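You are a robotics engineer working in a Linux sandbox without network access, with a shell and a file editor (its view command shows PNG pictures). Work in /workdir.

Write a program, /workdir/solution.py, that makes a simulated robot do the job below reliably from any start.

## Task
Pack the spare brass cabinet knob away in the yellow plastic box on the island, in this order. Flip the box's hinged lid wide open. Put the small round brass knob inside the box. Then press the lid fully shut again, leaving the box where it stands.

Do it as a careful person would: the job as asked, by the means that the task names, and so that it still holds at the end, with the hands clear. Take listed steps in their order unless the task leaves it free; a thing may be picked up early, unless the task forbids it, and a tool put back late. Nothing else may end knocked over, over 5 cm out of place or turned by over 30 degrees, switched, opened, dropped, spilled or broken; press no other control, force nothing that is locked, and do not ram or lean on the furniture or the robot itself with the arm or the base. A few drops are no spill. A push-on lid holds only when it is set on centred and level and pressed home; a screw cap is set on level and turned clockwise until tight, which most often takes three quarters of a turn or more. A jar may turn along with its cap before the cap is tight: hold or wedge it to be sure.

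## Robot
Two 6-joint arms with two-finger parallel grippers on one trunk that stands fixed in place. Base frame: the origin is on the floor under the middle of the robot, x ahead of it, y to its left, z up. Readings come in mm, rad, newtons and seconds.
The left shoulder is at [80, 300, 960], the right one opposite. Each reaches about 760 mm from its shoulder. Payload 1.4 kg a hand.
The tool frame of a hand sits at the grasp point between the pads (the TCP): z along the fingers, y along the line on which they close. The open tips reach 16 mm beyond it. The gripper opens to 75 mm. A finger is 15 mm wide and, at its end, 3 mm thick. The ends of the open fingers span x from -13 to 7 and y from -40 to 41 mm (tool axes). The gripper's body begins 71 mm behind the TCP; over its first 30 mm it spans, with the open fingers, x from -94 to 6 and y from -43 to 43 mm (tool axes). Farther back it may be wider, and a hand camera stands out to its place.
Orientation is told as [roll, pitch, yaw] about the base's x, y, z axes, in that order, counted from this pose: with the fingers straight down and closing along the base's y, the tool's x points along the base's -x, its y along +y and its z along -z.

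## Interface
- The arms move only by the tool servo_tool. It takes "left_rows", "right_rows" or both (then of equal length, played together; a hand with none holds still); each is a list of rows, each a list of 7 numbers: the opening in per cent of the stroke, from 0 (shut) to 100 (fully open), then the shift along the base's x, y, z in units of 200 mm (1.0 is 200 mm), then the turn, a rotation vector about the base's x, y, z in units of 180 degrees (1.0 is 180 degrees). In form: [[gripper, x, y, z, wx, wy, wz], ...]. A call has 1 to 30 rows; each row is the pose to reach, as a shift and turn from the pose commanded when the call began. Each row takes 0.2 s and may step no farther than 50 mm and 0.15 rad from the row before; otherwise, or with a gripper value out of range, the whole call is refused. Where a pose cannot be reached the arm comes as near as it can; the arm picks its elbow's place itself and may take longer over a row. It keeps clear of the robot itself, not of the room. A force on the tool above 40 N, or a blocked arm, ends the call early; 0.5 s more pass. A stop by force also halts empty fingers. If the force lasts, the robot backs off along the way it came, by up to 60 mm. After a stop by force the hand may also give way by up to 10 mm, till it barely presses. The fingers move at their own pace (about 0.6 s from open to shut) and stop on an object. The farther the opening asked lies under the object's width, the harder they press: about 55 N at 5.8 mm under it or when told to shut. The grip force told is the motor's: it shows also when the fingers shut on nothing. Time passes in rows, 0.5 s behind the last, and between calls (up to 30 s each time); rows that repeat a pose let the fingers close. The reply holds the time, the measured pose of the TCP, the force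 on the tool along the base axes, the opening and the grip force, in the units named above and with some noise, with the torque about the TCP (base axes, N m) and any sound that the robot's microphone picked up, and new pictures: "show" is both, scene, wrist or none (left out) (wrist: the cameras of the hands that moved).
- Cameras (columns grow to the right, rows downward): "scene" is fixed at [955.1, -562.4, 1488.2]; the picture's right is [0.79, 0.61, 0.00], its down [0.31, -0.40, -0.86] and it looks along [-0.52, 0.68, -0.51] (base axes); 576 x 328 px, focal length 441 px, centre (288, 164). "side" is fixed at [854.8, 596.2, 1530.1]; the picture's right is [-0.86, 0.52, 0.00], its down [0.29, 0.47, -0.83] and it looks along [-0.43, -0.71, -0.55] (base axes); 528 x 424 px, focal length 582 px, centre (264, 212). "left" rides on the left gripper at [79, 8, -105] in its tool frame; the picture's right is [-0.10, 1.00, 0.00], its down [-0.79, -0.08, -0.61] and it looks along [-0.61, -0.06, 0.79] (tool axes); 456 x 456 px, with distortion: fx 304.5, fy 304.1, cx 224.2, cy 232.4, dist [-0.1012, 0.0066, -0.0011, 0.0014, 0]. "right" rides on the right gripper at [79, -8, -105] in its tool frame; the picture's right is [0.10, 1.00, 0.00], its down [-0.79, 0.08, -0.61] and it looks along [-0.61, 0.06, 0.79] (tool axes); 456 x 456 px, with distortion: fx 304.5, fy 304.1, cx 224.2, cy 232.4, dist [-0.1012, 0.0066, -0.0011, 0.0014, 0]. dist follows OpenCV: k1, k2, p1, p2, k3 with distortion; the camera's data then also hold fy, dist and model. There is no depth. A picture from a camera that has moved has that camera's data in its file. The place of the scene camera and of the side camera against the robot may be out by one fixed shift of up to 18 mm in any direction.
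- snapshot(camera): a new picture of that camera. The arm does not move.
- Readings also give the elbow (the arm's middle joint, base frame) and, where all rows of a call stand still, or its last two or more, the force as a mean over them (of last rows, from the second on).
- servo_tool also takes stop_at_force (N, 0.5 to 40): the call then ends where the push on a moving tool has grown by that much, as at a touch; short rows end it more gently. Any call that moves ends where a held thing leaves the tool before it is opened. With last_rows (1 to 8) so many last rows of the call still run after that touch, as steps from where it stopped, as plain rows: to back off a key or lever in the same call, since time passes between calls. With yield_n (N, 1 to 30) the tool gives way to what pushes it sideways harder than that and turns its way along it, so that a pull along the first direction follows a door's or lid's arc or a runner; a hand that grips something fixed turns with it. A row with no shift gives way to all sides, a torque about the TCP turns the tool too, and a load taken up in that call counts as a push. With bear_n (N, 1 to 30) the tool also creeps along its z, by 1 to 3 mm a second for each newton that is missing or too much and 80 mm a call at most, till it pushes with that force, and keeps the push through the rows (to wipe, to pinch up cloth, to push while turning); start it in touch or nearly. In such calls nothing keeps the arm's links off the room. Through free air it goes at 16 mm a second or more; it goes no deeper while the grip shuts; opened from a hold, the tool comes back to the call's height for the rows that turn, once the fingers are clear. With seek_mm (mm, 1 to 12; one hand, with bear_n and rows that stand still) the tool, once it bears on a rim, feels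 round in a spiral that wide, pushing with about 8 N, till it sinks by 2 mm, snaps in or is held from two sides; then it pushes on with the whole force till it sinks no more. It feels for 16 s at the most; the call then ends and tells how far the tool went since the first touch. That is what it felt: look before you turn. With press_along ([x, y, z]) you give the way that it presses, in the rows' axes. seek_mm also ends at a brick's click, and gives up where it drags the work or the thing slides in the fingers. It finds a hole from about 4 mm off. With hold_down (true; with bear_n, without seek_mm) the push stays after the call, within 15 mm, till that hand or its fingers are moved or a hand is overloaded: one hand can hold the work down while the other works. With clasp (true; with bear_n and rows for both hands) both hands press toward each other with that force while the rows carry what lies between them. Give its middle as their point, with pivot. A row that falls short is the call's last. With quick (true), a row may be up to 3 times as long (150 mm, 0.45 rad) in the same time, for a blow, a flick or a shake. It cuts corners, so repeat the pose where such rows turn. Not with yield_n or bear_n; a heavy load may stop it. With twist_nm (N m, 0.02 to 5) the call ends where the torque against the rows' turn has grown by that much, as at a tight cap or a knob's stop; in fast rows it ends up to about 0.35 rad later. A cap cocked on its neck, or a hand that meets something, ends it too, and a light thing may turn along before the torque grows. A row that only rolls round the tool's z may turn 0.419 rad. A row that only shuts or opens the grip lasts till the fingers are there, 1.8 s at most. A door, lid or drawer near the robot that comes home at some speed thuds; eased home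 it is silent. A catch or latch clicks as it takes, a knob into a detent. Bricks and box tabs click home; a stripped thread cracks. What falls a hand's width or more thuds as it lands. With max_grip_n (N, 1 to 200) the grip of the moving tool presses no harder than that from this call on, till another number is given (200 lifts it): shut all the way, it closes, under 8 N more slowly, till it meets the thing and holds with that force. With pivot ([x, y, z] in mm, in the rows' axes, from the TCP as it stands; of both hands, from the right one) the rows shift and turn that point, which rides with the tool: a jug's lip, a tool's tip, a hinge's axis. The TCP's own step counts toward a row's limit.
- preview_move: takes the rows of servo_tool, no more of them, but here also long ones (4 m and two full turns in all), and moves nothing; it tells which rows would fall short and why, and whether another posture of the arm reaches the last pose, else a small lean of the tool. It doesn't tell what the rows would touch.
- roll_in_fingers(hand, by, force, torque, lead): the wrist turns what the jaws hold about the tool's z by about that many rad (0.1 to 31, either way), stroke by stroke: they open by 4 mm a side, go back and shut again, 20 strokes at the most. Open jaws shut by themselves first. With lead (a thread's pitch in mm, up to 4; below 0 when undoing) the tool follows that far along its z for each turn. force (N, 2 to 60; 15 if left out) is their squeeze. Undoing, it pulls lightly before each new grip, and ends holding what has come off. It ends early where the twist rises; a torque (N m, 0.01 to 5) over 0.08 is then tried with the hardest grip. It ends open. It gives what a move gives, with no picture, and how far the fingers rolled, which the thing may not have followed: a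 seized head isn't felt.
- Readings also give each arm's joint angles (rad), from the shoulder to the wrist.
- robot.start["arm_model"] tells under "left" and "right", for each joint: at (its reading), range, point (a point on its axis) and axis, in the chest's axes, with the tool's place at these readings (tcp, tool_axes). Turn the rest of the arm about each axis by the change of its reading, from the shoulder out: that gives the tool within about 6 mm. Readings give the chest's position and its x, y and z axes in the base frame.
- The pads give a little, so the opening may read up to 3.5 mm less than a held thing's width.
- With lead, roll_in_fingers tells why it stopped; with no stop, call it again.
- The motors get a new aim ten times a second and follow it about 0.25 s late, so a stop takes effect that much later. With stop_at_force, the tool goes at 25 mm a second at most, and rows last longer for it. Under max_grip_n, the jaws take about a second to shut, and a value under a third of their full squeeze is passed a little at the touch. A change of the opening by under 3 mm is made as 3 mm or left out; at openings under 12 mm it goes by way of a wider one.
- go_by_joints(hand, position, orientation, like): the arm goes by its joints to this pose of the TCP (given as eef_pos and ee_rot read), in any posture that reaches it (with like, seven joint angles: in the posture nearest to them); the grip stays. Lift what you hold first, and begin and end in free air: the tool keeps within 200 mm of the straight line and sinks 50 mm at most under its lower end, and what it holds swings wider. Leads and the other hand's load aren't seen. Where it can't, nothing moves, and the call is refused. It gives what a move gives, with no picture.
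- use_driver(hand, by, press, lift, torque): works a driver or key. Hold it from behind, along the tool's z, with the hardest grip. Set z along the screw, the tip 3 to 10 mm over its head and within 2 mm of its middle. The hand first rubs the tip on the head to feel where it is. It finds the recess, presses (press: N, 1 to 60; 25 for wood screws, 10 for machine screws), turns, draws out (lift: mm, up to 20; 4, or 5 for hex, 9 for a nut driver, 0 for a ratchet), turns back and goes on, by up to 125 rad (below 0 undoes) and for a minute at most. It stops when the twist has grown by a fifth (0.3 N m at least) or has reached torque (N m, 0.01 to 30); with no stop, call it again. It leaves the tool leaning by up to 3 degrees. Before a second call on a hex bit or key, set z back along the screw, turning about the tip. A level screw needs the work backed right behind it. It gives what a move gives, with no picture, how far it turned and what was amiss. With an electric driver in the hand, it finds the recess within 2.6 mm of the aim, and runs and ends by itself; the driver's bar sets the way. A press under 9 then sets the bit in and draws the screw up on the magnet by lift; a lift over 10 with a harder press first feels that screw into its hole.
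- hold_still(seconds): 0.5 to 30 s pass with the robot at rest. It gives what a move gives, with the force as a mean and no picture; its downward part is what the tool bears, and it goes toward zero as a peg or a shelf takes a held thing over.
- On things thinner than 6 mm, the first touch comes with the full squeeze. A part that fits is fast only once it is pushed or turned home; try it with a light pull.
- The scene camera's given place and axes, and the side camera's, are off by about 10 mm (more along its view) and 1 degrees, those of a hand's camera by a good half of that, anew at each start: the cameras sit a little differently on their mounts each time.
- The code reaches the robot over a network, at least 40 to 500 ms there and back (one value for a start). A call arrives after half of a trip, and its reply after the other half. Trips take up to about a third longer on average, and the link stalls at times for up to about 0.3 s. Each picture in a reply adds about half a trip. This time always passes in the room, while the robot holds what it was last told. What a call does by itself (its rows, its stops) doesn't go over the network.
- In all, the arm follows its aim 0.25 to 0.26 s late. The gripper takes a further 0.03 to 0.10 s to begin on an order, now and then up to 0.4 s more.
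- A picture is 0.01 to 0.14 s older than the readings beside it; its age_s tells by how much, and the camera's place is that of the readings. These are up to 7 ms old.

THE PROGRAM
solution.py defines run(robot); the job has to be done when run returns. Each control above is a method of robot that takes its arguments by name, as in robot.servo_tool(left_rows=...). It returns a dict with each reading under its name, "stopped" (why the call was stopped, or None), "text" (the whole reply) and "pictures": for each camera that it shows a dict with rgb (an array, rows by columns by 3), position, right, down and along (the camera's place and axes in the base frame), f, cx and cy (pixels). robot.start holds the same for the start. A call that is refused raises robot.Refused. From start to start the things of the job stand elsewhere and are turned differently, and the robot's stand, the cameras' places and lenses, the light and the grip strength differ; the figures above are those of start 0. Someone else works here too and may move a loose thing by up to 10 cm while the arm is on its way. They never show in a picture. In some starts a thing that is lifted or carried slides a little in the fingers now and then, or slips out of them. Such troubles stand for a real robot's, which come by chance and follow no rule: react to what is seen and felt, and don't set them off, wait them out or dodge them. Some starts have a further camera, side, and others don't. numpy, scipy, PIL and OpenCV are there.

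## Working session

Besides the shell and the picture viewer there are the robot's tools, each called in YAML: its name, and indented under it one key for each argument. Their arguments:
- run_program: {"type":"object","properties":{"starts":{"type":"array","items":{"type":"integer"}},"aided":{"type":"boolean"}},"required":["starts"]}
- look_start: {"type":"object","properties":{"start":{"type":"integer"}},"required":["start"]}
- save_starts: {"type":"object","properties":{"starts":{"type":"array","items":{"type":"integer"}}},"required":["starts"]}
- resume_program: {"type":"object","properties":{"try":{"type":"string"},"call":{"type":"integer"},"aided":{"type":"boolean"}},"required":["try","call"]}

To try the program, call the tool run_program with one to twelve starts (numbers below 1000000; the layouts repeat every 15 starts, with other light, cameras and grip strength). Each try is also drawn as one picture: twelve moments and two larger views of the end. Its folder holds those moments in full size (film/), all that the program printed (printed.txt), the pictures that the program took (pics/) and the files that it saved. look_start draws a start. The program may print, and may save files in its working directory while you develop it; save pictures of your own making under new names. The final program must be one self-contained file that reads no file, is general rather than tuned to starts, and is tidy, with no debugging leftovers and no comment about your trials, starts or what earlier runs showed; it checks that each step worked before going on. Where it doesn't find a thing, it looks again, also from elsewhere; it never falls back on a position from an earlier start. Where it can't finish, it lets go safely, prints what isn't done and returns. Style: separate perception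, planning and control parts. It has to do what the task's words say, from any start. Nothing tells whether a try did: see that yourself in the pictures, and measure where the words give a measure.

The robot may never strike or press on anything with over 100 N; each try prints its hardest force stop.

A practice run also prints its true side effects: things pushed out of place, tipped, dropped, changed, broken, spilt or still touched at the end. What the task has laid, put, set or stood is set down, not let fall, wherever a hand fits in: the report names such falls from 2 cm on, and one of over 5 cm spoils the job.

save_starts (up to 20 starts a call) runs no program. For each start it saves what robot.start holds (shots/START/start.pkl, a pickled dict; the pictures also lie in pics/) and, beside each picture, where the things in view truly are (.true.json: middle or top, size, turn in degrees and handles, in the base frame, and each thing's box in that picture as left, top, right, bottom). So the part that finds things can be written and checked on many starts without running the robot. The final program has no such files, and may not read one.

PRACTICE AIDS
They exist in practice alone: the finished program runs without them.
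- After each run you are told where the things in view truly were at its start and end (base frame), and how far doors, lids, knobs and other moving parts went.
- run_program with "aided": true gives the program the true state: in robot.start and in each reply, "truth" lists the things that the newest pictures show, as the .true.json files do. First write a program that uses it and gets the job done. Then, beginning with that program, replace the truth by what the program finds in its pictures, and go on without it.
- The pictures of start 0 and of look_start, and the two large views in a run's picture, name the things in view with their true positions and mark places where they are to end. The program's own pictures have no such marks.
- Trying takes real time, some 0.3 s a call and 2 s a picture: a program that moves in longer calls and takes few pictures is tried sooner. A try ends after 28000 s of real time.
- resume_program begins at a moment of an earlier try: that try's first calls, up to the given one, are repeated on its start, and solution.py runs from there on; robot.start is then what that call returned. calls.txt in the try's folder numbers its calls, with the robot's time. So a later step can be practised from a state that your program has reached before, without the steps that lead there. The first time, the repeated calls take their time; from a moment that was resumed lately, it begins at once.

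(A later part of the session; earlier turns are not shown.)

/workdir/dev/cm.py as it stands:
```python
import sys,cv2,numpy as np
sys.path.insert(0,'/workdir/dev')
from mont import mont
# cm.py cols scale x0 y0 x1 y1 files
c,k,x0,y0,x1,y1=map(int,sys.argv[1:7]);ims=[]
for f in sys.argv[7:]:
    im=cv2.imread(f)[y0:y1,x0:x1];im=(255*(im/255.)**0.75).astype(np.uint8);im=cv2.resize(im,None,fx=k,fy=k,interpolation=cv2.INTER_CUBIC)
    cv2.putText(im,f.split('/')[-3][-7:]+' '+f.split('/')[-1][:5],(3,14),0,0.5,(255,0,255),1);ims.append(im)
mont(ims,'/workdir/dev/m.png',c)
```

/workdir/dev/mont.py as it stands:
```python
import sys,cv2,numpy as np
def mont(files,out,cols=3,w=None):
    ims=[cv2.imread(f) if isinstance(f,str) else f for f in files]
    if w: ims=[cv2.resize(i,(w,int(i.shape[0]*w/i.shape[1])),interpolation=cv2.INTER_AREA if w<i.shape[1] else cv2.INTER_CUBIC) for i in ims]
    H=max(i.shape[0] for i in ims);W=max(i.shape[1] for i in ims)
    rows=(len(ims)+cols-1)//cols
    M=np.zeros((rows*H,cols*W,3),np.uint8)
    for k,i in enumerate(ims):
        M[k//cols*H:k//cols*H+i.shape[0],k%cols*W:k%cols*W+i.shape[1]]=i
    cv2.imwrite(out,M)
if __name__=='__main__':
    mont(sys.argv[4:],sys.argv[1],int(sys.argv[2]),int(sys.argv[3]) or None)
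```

run_program:
  starts: [0,1,3,4]
  aided: true

```text
start 0: the program ran to its end; ended at 261 s after 115 calls; force stops 0; side effects: none; picture: runs/048_start0/film.png
truly, at the start (base frame, mm): lunch box lid middle [599.0, 82.0, 957.0], turned to -0.0 degrees (shut 0.0, open 105.0); brass cabinet knob middle [683.0, -89.0, 903.0], turned 7.0 degrees; lunch box middle [601.0, 80.0, 911.0], turned -143.0 degrees; shelf edge with loose banding middle [810.0, 350.0, 899.0], turned 90.0 degrees; undrilled drawer front middle [840.0, -320.0, 899.0], turned 88.0 degrees
truly, at the end (base frame, mm): lunch box lid middle [600.0, 81.0, 957.0], turned to -0.0 degrees (shut 0.0, open 105.0); brass cabinet knob middle [595.0, 85.0, 907.0], turned 52.0 degrees; lunch box middle [601.0, 78.0, 912.0], turned -143.0 degrees
truly, parts that move: lunch box lid turns from 0 (shut) to 105 (open) degrees: -0 at the start, -0 to 105 on the way, -0 at the end
edges [np.float64(408.0), np.float64(416.0)]
== get_ready 2.2
box [-12.8   9.5] 0.29 0.45 0.0
box2 [ 3.8 -5.9] -0.73
== find_box 8.1
  peaks [(0.41, array([ 688., -110.,  893.])), (0.06, array([600., 310., 893.]))]
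relay 0.97 1.75 right
  at knob 6.87 [-6.7 -0.7 21.7]  |box 0,0,0 0d knob 683,-89,903 t0 lid -0.0
  at knob 4.19 [ 3.9 -1.  -4.1]  |box 0,0,0 0d lid -0.0
  at knob 2.5 [-0.6 -1.5  3.4]  |box 0,0,0 0d lid -0.0
  grip 16.4  |box 0,0,0 0d lid -0.0
place r 2.06 room 0.98 spare 138 clear 79 low 20 tilt 50 z [ 0
  down 16.8  |box 0,0,0 0d knob 486,-82,904 t4 lid -0.0
== ready_knob 62.1
unlatch left 1 49.0 9.0 room 0.40 spare 37 lead 127 gap 49 w 36.0 skew 0
pinned [-0.4 -2.6 -5.7]  |box 0,2,1 0d knob 486,-82,903 t0 lid -0.0
  miss [ 1.2  1.7 -0.5]  |box 0,2,1 0d lid -0.0
pried 17 3.34  |box -4,4,1 0d lid 2.5
plan_opening left r 2.04 room 0.22 spare 54 clear 38 low 35 tilt 75 z [-
lid 0.0 4.29  |box -4,4,1 0d lid 2.6
  lifted  |box -2,2,1 0d lid 8.8
  swung  |box 1,-2,1 0d lid 105.0
lid 105.88 1.02  |box 1,-2,1 0d lid 105.0
== open_lid 150.0
pack left r 2.95 room 0.53 spare 38 clear 43 low 42 tilt 41 z [-0.
  at knob 11.85 [-5.9  7.9 24.4]  |box 1,-2,1 0d lid 105.0
  at knob 5.48 [ 2.5 -1.5 -3.3]  |box 1,-2,1 0d lid 105.0
  at knob 1.93 [1.4 1.7 1.2]  |box 1,-2,1 0d lid 105.0
  grip 16.8  |box 1,-2,1 0d knob 485,-79,903 t0 lid 105.0
place r 2.15 room 0.50 spare 36 clear 21 low 40 tilt 42 z [-0.
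  down 16.8  |box 1,-2,1 0d knob 596,84,907 t1 lid 105.0
== pack_knob 195.5
plan_closing right r 1.73 room 0.44 spare 50 clear 15 low 34 tilt 77 z [ 
  tipped  |box 1,-2,1 0d lid 2.6
plan_pressing left r 0.98 room 0.49 spare 35 clear 13 low 69 tilt 48 z [-
lid 0.0 None  |box 1,-2,1 0d lid 2.6
  press 16  |box 1,-2,1 0d lid 2.5
  press 21  |box 0,-2,1 0d knob 595,85,907 t0 lid -0.0 heard: click
plan_opening left r 2.04 room 0.23 spare 45 clear 38 low 35 tilt 75 z [-
lid 0.0 0.45  |box 0,-2,1 0d lid -0.0
== shut_lid 260.6

start 1: the program ran to its end; ended at 170 s after 79 calls; force stops 0; side effects: none; picture: runs/048_start1/film.png
truly, at the start (base frame, mm): lunch box lid middle [487.0, 127.0, 957.0], turned to -0.0 degrees (shut 0.0, open 105.0); brass cabinet knob middle [563.0, -275.0, 903.0], turned 121.0 degrees; lunch box middle [489.0, 128.0, 911.0], turned -68.0 degrees; shelf edge with loose banding middle [710.0, 350.0, 899.0], turned 90.0 degrees; undrilled drawer front middle [740.0, -320.0, 899.0], turned 88.0 degrees
truly, at the end (base frame, mm): lunch box lid middle [593.0, 169.0, 1000.0], turned to 105.0 degrees (shut 0.0, open 105.0); brass cabinet knob middle [502.0, 102.0, 907.0], turned 148.0 degrees; lunch box middle [489.0, 129.0, 912.0], turned -69.0 degrees; shelf edge with loose banding middle [710.0, 350.0, 899.0], turned 90.0 degrees; undrilled drawer front middle [740.0, -320.0, 899.0], turned 88.0 degrees
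truly, parts that move: lunch box lid turns from 0 (shut) to 105 (open) degrees: -0 at the start, -0 to 105 on the way, 105 at the end
edges [np.float64(328.0), np.float64(326.0)]
== get_ready 2.2
box [ 37.1 -14.1] -0.29 -0.14 0.0
box2 [-3.9  4.2] -1.46
== find_box 8.2
  peaks [(0.33, array([ 592., -286.,  893.])), (0.14, array([ 330., -448.,  893.]))]
== ready_knob 11.1
unlatch right 1 49.0 9.0 room 0.41 spare 45 lead 106 gap 19 w 36.0 skew 0
pinned [-2.  -0.  -1.8]  |box 0,0,0 0d knob 563,-275,903 t0 lid -0.0
  miss [ 0.7  0.  -1.9]  |box 0,0,0 0d lid -0.0
pried 17 2.15  |box 0,0,0 0d lid 2.3
plan_opening left r 2.14 room 0.39 spare 79 clear 39 low 42 tilt 70 z [-
lid 0.0 2.92  |box 0,0,0 0d lid 2.6
  lifted  |box 1,0,0 0d lid 11.1
  swung  |box 1,1,0 0d lid 105.0
lid 105.77 None  |box 1,1,0 0d lid 105.0
== open_lid 99.0
pack right r 3.02 room 0.56 spare 42 clear 280 low 56 tilt 35 z [-0
  at knob 1.95 [-1.5  0.9 19.8]  |box 1,1,0 0d lid 105.0
  at knob 1.33 [-1.8 -0.4  0.8]  |box 1,1,0 0d lid 105.0
  grip 16.4  |box 1,1,0 0d knob 563,-277,903 t0 lid 105.0
place r 1.62 room 0.50 spare 36 clear 19 low 33 tilt 44 z [-0.
  down 16.4  |box 1,1,0 0d knob 504,105,910 t16 lid 105.0
pack_knob: the knob is not where it was
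  failed  |box 1,1,0 0d knob 502,102,907 t0 lid 105.0
box [-1.8 -1.5] 0.39 1.0 1.83
box2 [-3.7  4.3] -0.61
  peaks [(0.42, array([710., 116., 893.])), (0.18, array([772., -26., 893.]))]
relay -inf -inf None
pack_knob: no arm reaches the knob
  failed  |box 1,1,0 0d lid 105.0
box [ 78.6 -32.1] 91.62 -0.04 1.83
  fit l 0.61 44 [-11.2 -18.9 -24.7] [-0.2  0.7 -1.3] 105.0
box2 [ 56.9 -29. ] 90.33
relay -inf -inf None
pack_knob: no arm reaches the knob
  failed  |box 1,1,0 0d lid 105.0
Not done: pack_knob

start 3: the program ran to its end; ended at 254 s after 102 calls; force stops 0; side effects: none; picture: runs/048_start3/film.png
truly, at the start (base frame, mm): lunch box lid middle [493.0, 148.0, 957.0], turned to -0.0 degrees (shut 0.0, open 105.0); brass cabinet knob middle [545.0, -100.0, 903.0], turned 18.0 degrees; lunch box middle [493.0, 145.0, 911.0], turned 173.0 degrees; shelf edge with loose banding middle [710.0, 350.0, 899.0], turned 90.0 degrees; undrilled drawer front middle [740.0, -320.0, 899.0], turned 88.0 degrees
truly, at the end (base frame, mm): lunch box lid middle [492.0, 148.0, 957.0], turned to -0.0 degrees (shut 0.0, open 105.0); brass cabinet knob middle [466.0, 171.0, 907.0], turned 32.0 degrees; lunch box middle [492.0, 145.0, 912.0], turned 172.0 degrees; shelf edge with loose banding middle [710.0, 350.0, 899.0], turned 90.0 degrees; undrilled drawer front middle [740.0, -320.0, 899.0], turned 88.0 degrees
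truly, parts that move: lunch box lid turns from 0 (shut) to 105 (open) degrees: -0 at the start, -0 to 105 on the way, -0 at the end
edges [np.float64(332.0), np.float64(320.0)]
== get_ready 2.2
box [13.3 -0.5] 1.01 0.33 0.0
box2 [1.4 5. ] -0.14
== find_box 8.1
  peaks [(0.39, array([ 562., -120.,  893.]))]
== ready_knob 11.4
unlatch left 1 49.0 9.0 room 0.73 spare 120 lead 48 gap 41 w 44.0 skew 0
pinned [ 2.4 -2.6 -1.7]  |box 0,0,0 0d knob 545,-100,903 t0 lid -0.0
  miss [ 0.4  0.6 -2.1]  |box 0,0,0 0d lid -0.0
pried 17 4.25  |box 0,1,0 0d lid 2.5
plan_opening left r 1.84 room 0.33 spare 46 clear 39 low 42 tilt 70 z [-
lid 0.0 4.4  |box -2,0,0 0d lid 2.6
  lifted  |box -2,-1,0 0d lid 11.8
  swung  |box -2,-1,0 0d lid 105.0
lid 103.86 None  |box -2,-1,0 0d lid 105.0
== open_lid 93.3
pack right r 3.02 room 0.59 spare 45 clear 66 low 56 tilt 35 z [ 0.
  at knob 3.43 [-3.9 -1.  18.4]  |box -2,-1,0 0d lid 105.0
  at knob 2.94 [-3.1 -0.3  2.1]  |box -2,-1,0 0d lid 105.0
  grip 16.2  |box -2,-1,0 0d lid 105.0
place r 1.07 room 0.41 spare 27 clear 14 low 19 tilt 50 z [ 0.
  fit r 0.58 133 [ 5.3 -0.3  5.6] [ 0.2 -0.8 -0. ] 105.0
  down 16.2  |box -2,-1,0 0d knob 467,172,911 t18 lid 105.0
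== pack_knob 147.0
plan_closing right r 2.04 room 0.66 spare 107 clear 21 low 85 tilt 72 z [
  tipped  |box -2,-1,0 0d knob 465,170,907 t0 lid -0.0 heard: click
plan_pressing left r 1.46 room 0.36 spare 38 clear 16 low 123 tilt 25 z [
lid 0.0 None  |box -2,-1,0 0d lid -0.0
  press 16  |box -2,-1,0 0d lid -0.0
  press 21  |box -2,-1,0 0d lid -0.0
  press 26  |box -2,-1,0 0d lid -0.0
  press 31  |box -2,-1,0 0d lid -0.0
shut_lid: stopped in row 12 (left hand): the arm was blocked (hand on something outside); the commanded pose is now the measured one
  failed  |box -1,-1,0 -1d knob 467,171,907 t0 lid -0.0
box [12.8  0.7] 0.92 1.0 0.05
box2 [0.6 4.6] 0.26
plan_pressing left r 1.48 room 0.33 spare 40 clear 16 low 123 tilt 25 z [
lid 0.0 None  |box -1,-1,0 -1d lid -0.0
  press 16  |box -1,-1,0 -1d lid -0.0
  press 21  |box -1,-1,0 -1d lid -0.0
  press 26  |box -1,-1,0 -1d lid -0.0
  press 31  |box -1,-1,0 -1d lid -0.0
  press 36  |box -1,-1,0 -1d lid -0.0
plan_opening left r 1.84 room 0.26 spare 38 clear 39 low 42 tilt 70 z [-
lid 0.0 0.77  |box -1,-1,0 -1d lid -0.0
== shut_lid 253.7

start 4: the program ran to its end; ended at 340 s after 153 calls; force stops 1, the hardest at 40 N; side effects: none; picture: runs/048_start4/film.png
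truly, at the start (base frame, mm): lunch box lid middle [440.0, -27.0, 957.0], turned to -0.0 degrees (shut 0.0, open 105.0); brass cabinet knob middle [570.0, -206.0, 903.0], turned 2.0 degrees; lunch box middle [440.0, -30.0, 911.0], turned 170.0 degrees; shelf edge with loose banding middle [710.0, 350.0, 899.0], turned 90.0 degrees; undrilled drawer front middle [740.0, -320.0, 899.0], turned 88.0 degrees
truly, at the end (base frame, mm): lunch box lid middle [435.0, -23.0, 957.0], turned to -0.0 degrees (shut 0.0, open 105.0); brass cabinet knob middle [436.0, -30.0, 907.0], turned 74.0 degrees; lunch box middle [434.0, -26.0, 912.0], turned 167.0 degrees; shelf edge with loose banding middle [710.0, 350.0, 899.0], turned 90.0 degrees; undrilled drawer front middle [740.0, -320.0, 899.0], turned 88.0 degrees
truly, parts that move: lunch box lid turns from 0 (shut) to 105 (open) degrees: -0 at the start, -0 to 105 on the way, -0 at the end
lid -0.0
== ready_knob 59.7
unlatch left 1 49.0 9.0 room 0.54 spare 192 lead 23 gap 45 w 44.0 skew 0
pinned [ 1.5 -0.1 -2.3]  |box 0,0,1 -1d knob 492,-302,903 t0 lid -0.0
  miss [-0.3  3.3 -1.6]  |box 0,0,1 -1d lid -0.0
  miss [-0.3  1.5 -2.3]  |box 2,-4,0 -3d lid -0.0
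  miss [-0.7  5.1 -0.2]  |box 2,-4,0 -3d lid -0.0
  miss [-0.7  4.   1.3]  |box 2,-4,0 -4d lid -0.0
  miss [ 0.5 -0.3 -1.9]  |box 3,-6,1 -5d lid -0.0
pried 17 4.34  |box -6,5,1 -3d lid 2.5
plan_opening left r 2.04 room 0.29 spare 39 clear 39 low 35 tilt 75 z [-
lid 0.0 4.59  |box -6,5,1 -3d lid 2.6
  lifted  |box -6,4,1 -3d lid 10.1
  swung  |box -6,4,1 -3d lid 105.0
lid 106.93 None  |box -6,4,1 -3d lid 105.0
== open_lid 164.0
pack right r 3.18 room 0.21 spare 39 clear 80 low 85 tilt 11 z [ 0.
  at knob 3.79 [-3.3 -2.  21. ]  |box -6,4,1 -3d lid 105.0
  at knob 1.21 [-1.4  0.   0.7]  |box -6,4,1 -3d lid 105.0
  grip 16.0  |box -6,4,1 -3d lid 105.0
place r 1.98 room 0.30 spare 40 clear 29 low 80 tilt 19 z [ 0.
  down 16.0  |box -6,4,1 -3d knob 436,-30,907 t0 lid 105.0
== pack_knob 215.7
plan_closing right r 2.04 room 0.28 spare 106 clear 21 low 99 tilt 63 z [
  tipped  |box -6,4,1 -3d lid 2.6
plan_pressing left r 1.36 room 0.36 spare 35 clear 15 low 112 tilt 30 z [
lid 0.0 3.93  |box -6,4,1 -3d lid 2.6
shut_lid: stopped in row 9 (left hand): the force on the tool passed its limit at 40 N (the readings are from after the stop); the commanded pose is now the measured one
  failed  |box -6,4,1 -2d lid -0.0 heard: click
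box [-19.  -23.6] -1.14 1.0 0.05
box2 [  1.4 -15.6] -1.03
plan_pressing right r 1.34 room 0.45 spare 37 clear 15 low 112 tilt 30 z [
lid 0.0 None  |box -6,4,1 -2d lid -0.0
  press 16  |box -6,4,1 -2d lid -0.0
  press 21  |box -6,4,1 -2d lid -0.0
  press 26  |box -6,4,1 -3d lid -0.0
  press 31  |box -6,4,1 -3d lid -0.0
shut_lid: stopped in row 10 (right hand): the arm was blocked (hand on something outside); the commanded pose is now the measured one
  failed  |box -5,5,1 -3d lid -0.0
box [-18.8 -23. ] -0.16 1.0 0.05
box2 [  0.6 -15.4] -0.11
plan_pressing left r 1.33 room 0.45 spare 35 clear 15 low 112 tilt 30 z [
lid 0.0 None  |box -6,4,0 -3d lid -0.0
  press 16  |box -6,4,1 -3d lid -0.0
  press 21  |box -6,4,1 -3d lid -0.0
  press 26  |box -6,4,1 -3d lid -0.0
  press 31  |box -6,4,1 -3d lid -0.0
shut_lid: stopped in row 10 (left hand): the arm was blocked (hand on something outside); the commanded pose is now the measured one
  failed  |box -5,4,1 -3d lid -0.0
Not done: shut_lid
```

```bash
cd /workdir && head -22 runs/048_start4/printed.txt | cut -c1-140; ls runs/048_start1/pics/*.png | xargs -n1 basename | tail -12 | tr '\n' ' '; python dev/cm.py 4 1 0 0 456 400 $(ls runs/048_start1/pics/*.png | tail -8)
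```

```text
edges [np.float64(330.0), np.float64(320.0)]
== get_ready 2.2
box [-18.4 -22.2] -1.14 0.33 0.0
box2 [ -1.6 -15.8] -0.78
== find_box 8.1
  peaks [(0.41, array([ 552., -194.,  893.])), (0.1, array([ 330., -190.,  893.]))]
relay -inf 1.95 right
  at knob 4.09 [-3.3 -2.  19.1]  |box 0,0,0 0d knob 570,-206,903 t0 lid -0.0
  at knob 2.45 [-2.5 -1.3  0.9]  |box 0,0,0 0d lid -0.0
  grip 16.1  |box 0,0,0 0d lid -0.0
place r 2.18 room 0.23 spare 51 clear 130 low 57 tilt 28 z [ 0
  down 16.1  |box 0,0,0 0d knob 491,-302,904 t4 lid -0.0
== ready_knob 59.7
unlatch left 1 49.0 9.0 room 0.54 spare 192 lead 23 gap 45 w 44.0 skew 0
pinned [ 1.5 -0.1 -2.3]  |box 0,0,1 -1d knob 492,-302,903 t0 lid -0.0
  miss [-0.3  3.3 -1.6]  |box 0,0,1 -1d lid -0.0
  miss [-0.3  1.5 -2.3]  |box 2,-4,0 -3d lid -0.0
  miss [-0.7  5.1 -0.2]  |box 2,-4,0 -3d lid -0.0
  miss [-0.7  4.   1.3]  |box 2,-4,0 -4d lid -0.0
  miss [ 0.5 -0.3 -1.9]  |box 3,-6,1 -5d lid -0.0
pried 17 4.34  |box -6,5,1 -3d lid 2.5
plan_opening left r 2.04 room 0.29 spare 39 clear 39 low 35 tilt 75 z [-
063_right.png 065_right.png 070_right.png 072_right.png 078_right.png 085_right.png 089_scene.png 090_side.png 092_left.png 094_scene.png 095_scene.png 097_left.png 
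```

```bash
cd /workdir; wc -l src/*.py dev/xl3.py; cat dev/mk.sh; cat src/f_job.py
```

```text
  337 src/a_per.py
  199 src/b_find.py
   81 src/c_kin.py
  392 src/d_plan.py
  116 src/e_ctl.py
  472 src/f_job.py
   42 dev/xl3.py
 1639 total
cat src/[a-z]_*.py dev/xl3.py dev/$1.py > solution.py


class Failed(Exception):
    """A step did not work."""


def need(value, trouble):
    if value is None:
        raise Failed(trouble)
    return value


class Job:
    """What is known of the box and the knob, and the steps of the job. Each hand keeps the box's pose as it sees it."""

    def __init__(self, robot):
        self.robot, self.attempt = robot, 0
        self.hands = {name: Hand(robot, name) for name in ("left", "right")}
        self.arms = {name: hand.arm for name, hand in self.hands.items()}
        self.fixed = [name for name in ("scene", "side") if name in robot.start["pictures"]]
        self.troubles = Failed, Stopped, robot.Refused
        self.box, self.angle, self.edge = None, 0.0, None
        self.knob, self.grasp, self.origin, self.no_knob_at = None, None, None, []

    # Moving

    def other(self, hand):
        return self.hands["left" if hand.name == "right" else "right"]

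    def play(self):
        return play(*self.hands.values())

    def obstacle(self, hand):
        other = self.other(hand)
        return arm_balls(other.arm, other.goal, other.opening)

    def go(self, hand, q, opening=None):
        """Moves an arm through free air to a posture. A held knob goes slowly and stays over the island."""
        hand.opening = hand.opening if opening is None else opening
        q, laden = hand.arm.within(need(q, "no posture gives the view")), hand is self.carrier()
        if np.abs(q - hand.goal).max() > 1e-3:
            for via in plan_route(hand.arm, hand.goal, q, hand.opening, hand.box, self.angle, self.obstacle(hand),
                                  self.edge + 60 if laden else -np.inf):
                hand.swing(via, 0.6 if laden else 1)
            self.play()
        if hand.adrift:
            hand.realign()

    def reach(self, hand, pose, opening=None):
        """Moves an arm through free air to a pose in the box frame."""
        self.go(hand, hand.arm.solve(hand.box @ pose), opening)

    def move(self, hand, *poses, step=4.0, within=None):
        """Takes a hand straight through poses in the box frame."""
        for pose in poses:
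            hand.line(hand.box @ pose, step)
        self.play()
        if within:
            hand.settle(within)

    def back_off(self, hand, by=40):
        """Takes the load off a hand and draws it back along its fingers and a little up."""
        pose = hand.arm.forward(hand.goal)
        hand.push((0, 0, 0), (0, 0, 0), 4 * hand.load.any()).line(pose.shifted([0, 0, 15] - by * pose.R[:, 2]), 7)
        self.play()

    def rest(self, *hands):
        for hand in hands or self.hands.values():
            self.go(hand, hand.rest)

    def recover(self):
        """Gets both hands clear after a step has failed; a held knob goes back to where it was taken."""
        for hand in self.hands.values():
            for action in (self.back_off, self.put_back, self.rest):
                with contextlib.suppress(*self.troubles):
                    if np.abs(hand.goal - hand.rest).max() > 0.1 and (action == self.put_back or hand is not self.carrier()):
                        action(hand)

    def choose(self, planner):
        """The hand for a way, and the way; the other hand gets its turn after failures."""
        ways = [(hand, planner(hand.arm, hand.box)) for hand in self.hands.values()]
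        ways = sorted((pair for pair in ways if pair[1]), key=lambda pair: -pair[1].rating)
        hand, way = ways[self.attempt // 2 % len(need(ways or None, "no arm reaches the lid"))]
        log(planner.__name__, hand.name, way.note[:54])
        self.rest(self.other(hand))
        return hand, way

    # Looking

    def put_box(self, box):
        self.box = levelled(box)
        for hand in self.hands.values():
            hand.box = self.box

    def look(self, hand):
        pic, other = hand.look(), self.other(hand)
        P, r = arm_cover(other.arm, other.q, other.width)
        pic.hide(hand.box @ other.box.inv() @ P, r)
        return pic

    def overviews(self):
        """Pictures of the island: from the fixed cameras, and then, as long as more are wanted, from the hands."""
        self.rest()
        for name in self.fixed:
            pic = Picture(self.robot.snapshot(camera=name)["pictures"][name])
            for hand in self.hands.values():
                pic.hide(*arm_cover(hand.arm, hand.q, hand.width))
            yield pic
        for hand in list(self.hands.values())[::-1]:
            for heading in (5, -25, -50):
                self.go(hand, plan_lookout(hand.arm, heading * hand.arm.side))
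                yield self.look(hand)
            self.rest(hand)

    def find_box(self):
        """Looks for the box anywhere on the island, and then once more from the nearer hand."""
        for pic in self.overviews():
            fit = best_fit(search_box(pic, angle) for angle in ([0.0, WIDE] if self.box else [0.0]))
            if fit:
                break
        else:
            raise Failed("the box is not to be seen")
        self.angle = WIDE if fit.angle > 1 else min(self.angle, AJAR)
        vote = fit.pose.R[:, 0] @ self.box.R[:, 0] if self.box else front_vote(pic, fit.pose) - 0.15 * fit.pose.R[0, 0]
        self.put_box(fit.pose @ HALF_TURN if vote < 0 and self.angle < 1 else fit.pose)
        log_box('box', self.box, self.hands['left'], vote, self.angle)
        hand = self.hands["left" if self.box.p[1] > 0 else "right"]
        self.go(hand, plan_lookout(hand.arm, np.degrees(np.arctan2(*(self.box.p - hand.arm.points[0])[1::-1]))))
        with contextlib.suppress(Failed):
            self.check_front(hand, self.see_box(hand))
            self.put_box(hand.box)
        log_box('box2', self.box, hand)

    def see_box(self, hand, near=False):
        """Fits the box anew in a picture of this hand's camera."""
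        pic = self.look(hand)
        fit = fit_box(pic, hand.box, self.angle, **(dict(tilt=0.02, yaw=0.04) if near else {}))
        if not near and not (fit and fit.support > 0.6):
            fit = best_fit([fit, search_box(pic, self.angle)])
        log_fit(hand, fit)
        pose = need(best_fit([fit]), "the box is not where it was").pose
        hand.box = pose if pose.R[:, 0] @ hand.box.R[:, 0] > 0 else pose @ HALF_TURN
        if norm((hand.box.p - self.box.p)[:2]) > 20 and not self.other(hand).load.any():
            self.box = self.other(hand).box = levelled(hand.box)
        return pic

    def view(self, hand, work, target, opening):
        """Takes a hand's camera to where it sees a point of the box frame, in a posture near that of its work."""
        self.go(hand, plan_view(hand.arm, hand.box @ work, opening, hand.box, self.angle, self.obstacle(hand), target), opening)

    def see_lid(self, hand, work, target, opening):
        """Looks from the front whether the lid is shut, ajar or wide open."""
        self.view(hand, work, target, opening)
        pic = self.look(hand)
        fit = need(fit_lid(pic, hand.box), "the box is not where it was")
        log_fit(hand, fit)
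        hand.box, gap = fit.pose, gap_width(pic, fit.pose)
        log('lid', np.degrees(fit.angle), gap, H=hand)
        self.angle = WIDE if fit.angle > 1 else 0.0 if gap is not None and gap < SHUT_GAP else AJAR
        return fit

    def check_front(self, hand, pic):
        if front_vote(pic, hand.box) < -0.2:
            self.put_box(hand.box @ HALF_TURN)
            raise Failed("the catch is on the box's other side")

    def in_box(self, place):
        return self.angle > 1 and outside_wall(self.box.inv() @ place) < 0

    def knob_in(self, pic, box, inside, near=None):
        """Where the fingers have to go for the knob that a picture shows inside or outside the box, or None."""
        brass = brassiness(pic, box, self.angle, inside)
        peaks = search_knob(pic, brass, TABLE_Z + FLOOR if near is None else near[2])
        log('  peaks', [(round(float(a), 2), p) for a, p in peaks[:2]]) if near is None else None
        if norm(pic.place.p - box.p) > 650:
            places = [place for strength, place in peaks if strength > 0.25]
            return next((place for place in places if all(norm(place - wrong) > 5 for wrong in self.no_knob_at)), None)
        places = [place for strength, place in peaks[:4] if strength > (0.12 if inside else 0.2)]
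        for place in places if near is None else sorted(places, key=lambda place: norm(place - near)) + [near]:
            pose = fit_knob(pic, brass, place)
            if pose:
                return np.r_[(pose @ [0, 0, 7])[:2], (pose @ KNOB)[:, 2].min() - 5 * (abs(pose.R[2, 2]) < 0.8)]

    def look_inside(self):
        """Looks into the open box for the knob, from one side after the other."""
        for hand in sorted(self.hands.values(), key=lambda hand: norm(self.box.p - hand.arm.points[0])):
            picking = plan_picking(hand.arm, self.box, np.zeros(3), WIDE)
            if picking:
                self.rest(self.other(hand))
                self.go(hand, plan_view(hand.arm, self.box @ picking.poses[0], OPEN, self.box, WIDE, self.obstacle(hand), [0, 0, 10], 0.8), OPEN)
                place = self.knob_in(self.see_box(hand), hand.box, True)
                if place is not None:
                    return place

    def find_knob(self):
        """Looks for the knob on the island and in the box."""
        for k, pic in enumerate(self.overviews()):
            fit = search_box(pic, self.angle)
            place = self.knob_in(pic, fit.pose if fit else self.box, False)
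            if place is None and k == len(self.fixed) - 1 and self.angle > 1:
                place = self.look_inside()
                self.rest()
            if place is not None:
                return place
        raise Failed("the knob is not to be seen")

    def see_knob(self, hand):
        """Places the knob anew from a picture of this hand's camera, and tells how far that is from where it was thought."""
        expected, self.knob = self.knob, self.knob_in(self.look(hand), hand.box, self.in_box(self.knob), self.knob)
        if self.knob is None:
            self.no_knob_at.append(expected)
            raise Failed("the knob is not where it was")
        return norm(self.knob - expected)

    # The steps

    def get_ready(self):
        """Raises both hands, and finds how their cameras sit and where the island begins."""
        for hand in self.hands.values():
            hand.line(hand.pose.shifted([-20, 0, 50]), 25).line(hand.arm.forward(hand.rest), 30)
        self.play()
        edges = []
        for hand in self.hands.values():
            pic = hand.look()
            hand.camera = find_mount([pic], hand.arm.side, hand.width)[0]
            pic.place, pic.hidden = hand.pose @ hand.camera, gripper_mask(pic, hand.camera, hand.width)
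            edges.append(find_edge(pic))
        log('edges', edges)
        self.edge = max(filter(None, edges), default=np.inf)

    def hold_box(self, hand, backstop):
        """Sets the jaws on the box's back edge and presses the box onto the table."""
        self.reach(hand, backstop.pose.shifted(backstop.AWAY), backstop.opening)
        self.move(hand, backstop.pose.shifted([-5, 0, 6]), within=1.5)
        hand.point = backstop.wall
        hand.line(hand.box @ backstop.pose.shifted([1, 0, 4]), 2).line(hand.box @ backstop.pose.shifted([1.5, 0, -1]), 2)
        hand.push(*backstop.load(1.5, 8), 5)
        self.play()
        log('pinned', hand.box.inv() @ hand.pose @ hand.point - backstop.pose @ hand.point, H=hand)

    def land_pry(self, hand, pry):
        """Sets the fingertip's corner against the lid just over the seam, checked by the hand's camera."""
        hand.point, wanted, trim = pry.corner, np.array([0, 0, 2.5]), np.zeros(3)
        self.move(hand, pry.pose(offset=[9, 0, 4]), within=2)
        self.see_box(hand, near=True)
        for _ in range(8):
            self.move(hand, pry.pose(offset=wanted + trim + [2.5, 0, 0]), within=0.7)
            hand.line(hand.box @ pry.pose(offset=wanted + trim), 2).push([-3.5, 0, 0], (0, 0, 0), 3)
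            self.play()
            fit = fit_box(self.look(hand), hand.box, tilt=0.02, yaw=0.04)
            miss = fit.pose.inv() @ hand.pose @ pry.corner - pry.seat - wanted if fit and fit.support > 0.45 else np.zeros(3)
            log('  miss', miss * [1, pry.side, 1], H=hand)
            if abs(miss[1]) < 2 and abs(miss[2]) < 2.2:
                return True
            trim -= 0.6 * np.clip(miss, -4, 4) * [0, 1, 1]
            hand.push((0, 0, 0), (0, 0, 0), 2)

    def twist_pry(self, front, back, pry, backstop, push):
        """Squeezes the box between the hands and twists the fingertip up under the lip, all in one call."""
        first = front.box.inv() @ front.arm.forward(front.goal) @ pry.corner - pry.seat
        front.push(push * np.array([-1, -backstop.skew, -0.2]), (0, 0, 0), 6)
        back.push(*backstop.load(push - 2, 10), 6).wait(16)
        for dip in np.linspace(pry.DIPS[-1], pry.DIPS[0], 15)[1:]:
            front.step(front.arm.solve(front.box @ pry.pose(dip, first - [0, 0, np.interp(dip, [-10, 10], [4, 0])])))
        front.wait(2).push([-3, 0, 0], (0, 0, 0), 7)
        back.push(*backstop.load(1.5, 8), 7)
        self.play()

    def unlatch(self):
        """One hand holds the box from behind while the other pries the lid off its catch."""
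        ways = need(plan_unlatching(self.arms, self.box) or None, "the arms don't reach the catch")
        ways = [way for way in ways if way[0] > ways[0][0] - 1]
        _, name, pry, backstop = ways[self.attempt // 2 % len(ways)]
        log('unlatch', name, pry.side, pry.tilts[3], pry.yaws[3], backstop.note[:48])
        front = self.hands[name]
        back = self.other(front)
        self.rest(front)
        self.view(back, backstop.pose, [-20, 0, 45], 30)
        self.check_front(back, self.see_box(back))
        backstop = need(plan_backstop(back.arm, back.box, pry, front.arm)[1], "the arm doesn't reach behind the box")
        self.hold_box(back, backstop)
        front.box = self.box
        self.view(front, pry.pose(), [40, 0, 45], OPEN)
        self.check_front(front, self.see_box(front))
        pry = plan_pry(front.arm, front.box, pry.side)[1]
        for push in (17, 21, 25):
            self.reach(front, pry.pose(offset=[18, 0, 8]))
            if self.land_pry(front, pry):
                self.twist_pry(front, back, pry, backstop, push)
            front.push((0, 0, 0), (0, 0, 0), 2).line(front.arm.forward(front.goal).shifted(front.box.R @ [20, 0, 8]), 4)
            self.play()
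            self.reach(front, pry.pose(offset=[32, 0, 4]))
            gap = gap_width(self.see_box(front, near=True), front.box)
            log('pried', push, gap, H=front)
            if need(gap, "the seam can't be seen") > SHUT_GAP:
                self.angle = AJAR
                break
        back.push((0, 0, 0), (0, 0, 0), 4).line(back.box @ backstop.pose.shifted(backstop.AWAY * 1.5), 5)
        self.play()
        self.rest(back)
        need(self.angle or None, "the catch holds")

    def swing_open(self):
        """Lifts the unlatched lid over its dead point."""
        hand, way = self.choose(plan_opening)
        self.see_lid(hand, way.poses[0], [45, 0, 45], OPEN)
        if self.angle == AJAR:
            way = need(plan_opening(hand.arm, hand.box), "the arm doesn't reach the lip")
            self.reach(hand, way.poses[0])
            hand.settle(2)
            self.see_box(hand, near=True)
            self.move(hand, *way.poses[:6], step=3)
            log('  lifted', H=hand)
            self.move(hand, *way.poses[6:], step=10)
            log('  swung', H=hand)
            self.angle = WIDE
            self.back_off(hand, 90)
            fit = self.see_lid(hand, way.poses[0], [-30, 0, 70], OPEN)
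            if fit.angle < np.radians(92):
                raise Failed("the lid is not wide open")

    def open_lid(self):
        if self.angle == 0:
            self.unlatch()
        self.swing_open()
        need(self.angle == WIDE or None, "the lid is still latched")

    def carrier(self):
        return next((hand for hand in self.hands.values() if self.grasp and hand.opening == 0 and hand.width > 6), None)

    def pick_knob(self, hand, picking):
        """Takes the knob by its foot and lifts it."""
        self.rest(self.other(hand))
        self.view(hand, picking.poses[0], [-20, 0, 50], KNOB_GAP)
        self.see_box(hand)
        self.view(hand, picking.poses[0], hand.box.inv() @ self.knob, KNOB_GAP)
        self.see_knob(hand)
        for _ in range(3):
            box = levelled(hand.box, self.knob[2] - FLOOR * self.in_box(self.knob))
            picking = need(plan_picking(hand.arm, box, box.inv() @ self.knob, self.angle), "the arm doesn't reach the knob")
            self.go(hand, hand.arm.solve(box @ picking.poses[0]))
            if self.see_knob(hand) < 15:
                break
        R = box.R @ picking.poses[0].R
        for above, within in ((18, 0), (0, 4), (0, 4), (0, 6)):
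            hand.line(holding(R, picking.point, self.knob + [0, 0, above]), 7)
            self.play()
            hand.settle(2)
            shift = self.see_knob(hand)
            miss = hand.pose @ picking.point - self.knob
            log('  at knob', shift, miss, H=hand)
            if shift > 15:
                raise Failed("the knob has moved")
            if norm(miss) < within:
                break
        hand.wait(5, opening=0)
        self.grasp, self.origin, self.knob = picking, self.knob, None
        self.play()
        log('  grip', hand.width, H=hand)
        if not 8 < hand.width < 36:
            hand.wait(3, opening=KNOB_GAP)
            self.play()
            raise Failed("the fingers missed the knob")
        hand.line(holding(R, picking.point, self.origin + [0, 0, CARRY]), 10)
        self.play()

    def set_down(self, hand, spots):
        """Carries the knob to the best of these spots of the box frame and lets go of it there."""
        way = need(plan_placing(hand.arm, hand.box, self.grasp, spots, self.angle), "the arm doesn't reach the place")
        log('place', way.note[:56])
        self.reach(hand, way.poses[0])
        if spots is FLOOR_SPOTS:
            self.see_box(hand, near=True)
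        self.move(hand, *way.poses, step=7, within=2.5)
        log('  down', hand.width, H=hand)
        need(self.carrier(), "the knob has slipped out")
        hand.wait(4, opening=max(hand.width + 14, 35))
        self.grasp, self.knob = None, hand.box @ way.places[-1]
        self.move(hand, way.poses[0], step=10)

    def put_back(self, hand):
        if hand is self.carrier():
            self.set_down(hand, hand.box.inv() @ self.origin[None])

    def ready_knob(self):
        """Finds the knob, and sets it nearer if it can't well be taken from where it lies into the open box."""
        self.knob = self.find_knob() if self.knob is None else self.knob
        knob = (self.box.inv() @ self.knob) * [1, 1, 0]
        plan = plan_packing(self.arms, self.box, knob)
        if plan[0] < 1 and not self.in_box(self.knob):
            rating, name, picking, placing = plan_relay(self.arms, self.box, knob, self.angle, self.edge)
            log('relay', plan[0], rating, name)
            if rating > plan[0] + 0.3:
                hand, spot = self.hands[name], self.box @ placing.places[-1]
                self.pick_knob(hand, picking)
                self.set_down(hand, hand.box.inv() @ np.r_[spot[:2], self.origin[2]][None])
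                self.see_knob(hand)
                plan = plan_packing(self.arms, self.box, (self.box.inv() @ self.knob) * [1, 1, 0])
        return plan

    def pack_knob(self):
        """Sets the knob on the open box's floor. One that has fallen in is set down anew, if the fingers fit round it."""
        if self.angle < 1:
            self.open_lid()
        _, name, picking, _ = self.ready_knob()
        if self.in_box(self.knob) and (not name or self.attempt > 3):
            return
        hand = self.hands[need(name, "no arm reaches the knob")]
        log('pack', name, picking.note[:56])
        self.pick_knob(hand, picking)
        self.set_down(hand, FLOOR_SPOTS)
        self.see_knob(hand)

    def tip_lid(self):
        """Draws the open lid over its dead point, from where it sinks onto its catch."""
        hand, way = self.choose(plan_closing)
        self.view(hand, way.poses[0], [-70, 0, 80], 0)
        self.see_box(hand)
        way = need(plan_closing(hand.arm, hand.box), "the arm doesn't reach behind the lid")
        self.reach(hand, way.poses[0])
        self.move(hand, *way.poses[1:], step=7)
        log('  tipped', H=hand)
        self.back_off(hand, 60)

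    def press_lid(self, hand):
        """Presses the lid's front down, harder each time, until the catch clicks."""
        way = need(plan_pressing(hand.arm, hand.box), "the arm doesn't reach the lid's front")
        self.reach(hand, way.poses[0])
        self.move(hand, way.poses[1])
        hand.point = way.point
        for force in (16, 21, 26, 31, 36):
            hand.push([0, 0, -force], (0, 0, 0), 8).wait(3).push((0, 0, 0), (0, 0, 0), 6)
            self.play()
            log('  press', force, H=hand)
            if "click" in hand.reply["text"]:
                break
        self.move(hand, way.poses[0], step=8)

    def shut_lid(self):
        if self.angle == WIDE:
            self.tip_lid()
        hand, way = self.choose(plan_pressing)
        self.see_lid(hand, way.poses[0], [20, 0, 50], 0)
        need(self.angle < 1 or None, "the lid has stayed open")
        self.press_lid(hand)
        hand, way = self.choose(plan_opening)
        self.see_lid(hand, way.poses[0], [45, 0, 45], OPEN)
        need(self.angle == 0 or None, "the lid is not latched")
        self.rest()

    def keep_trying(self, step, attempts=6):
        """Runs a step until it works, getting clear and looking afresh after each failure."""
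        for self.attempt in range(attempts):
            try:
                if self.attempt and self.box:
                    self.find_box()
                step()
                return True
            except self.troubles as trouble:
                print(f"{step.__name__}: {trouble}")
                log('  failed', H=self.hands['left'])
                self.recover()
        return False


def run(robot):
    job = Job(robot)
    for step in (job.get_ready, job.find_box, job.ready_knob, job.open_lid, job.pack_knob, job.shut_lid):
        if not job.keep_trying(step, 3):
            print("Not done:", step.__name__)
            return
        log('==', step.__name__, job.hands['left'].reply['t'])
```

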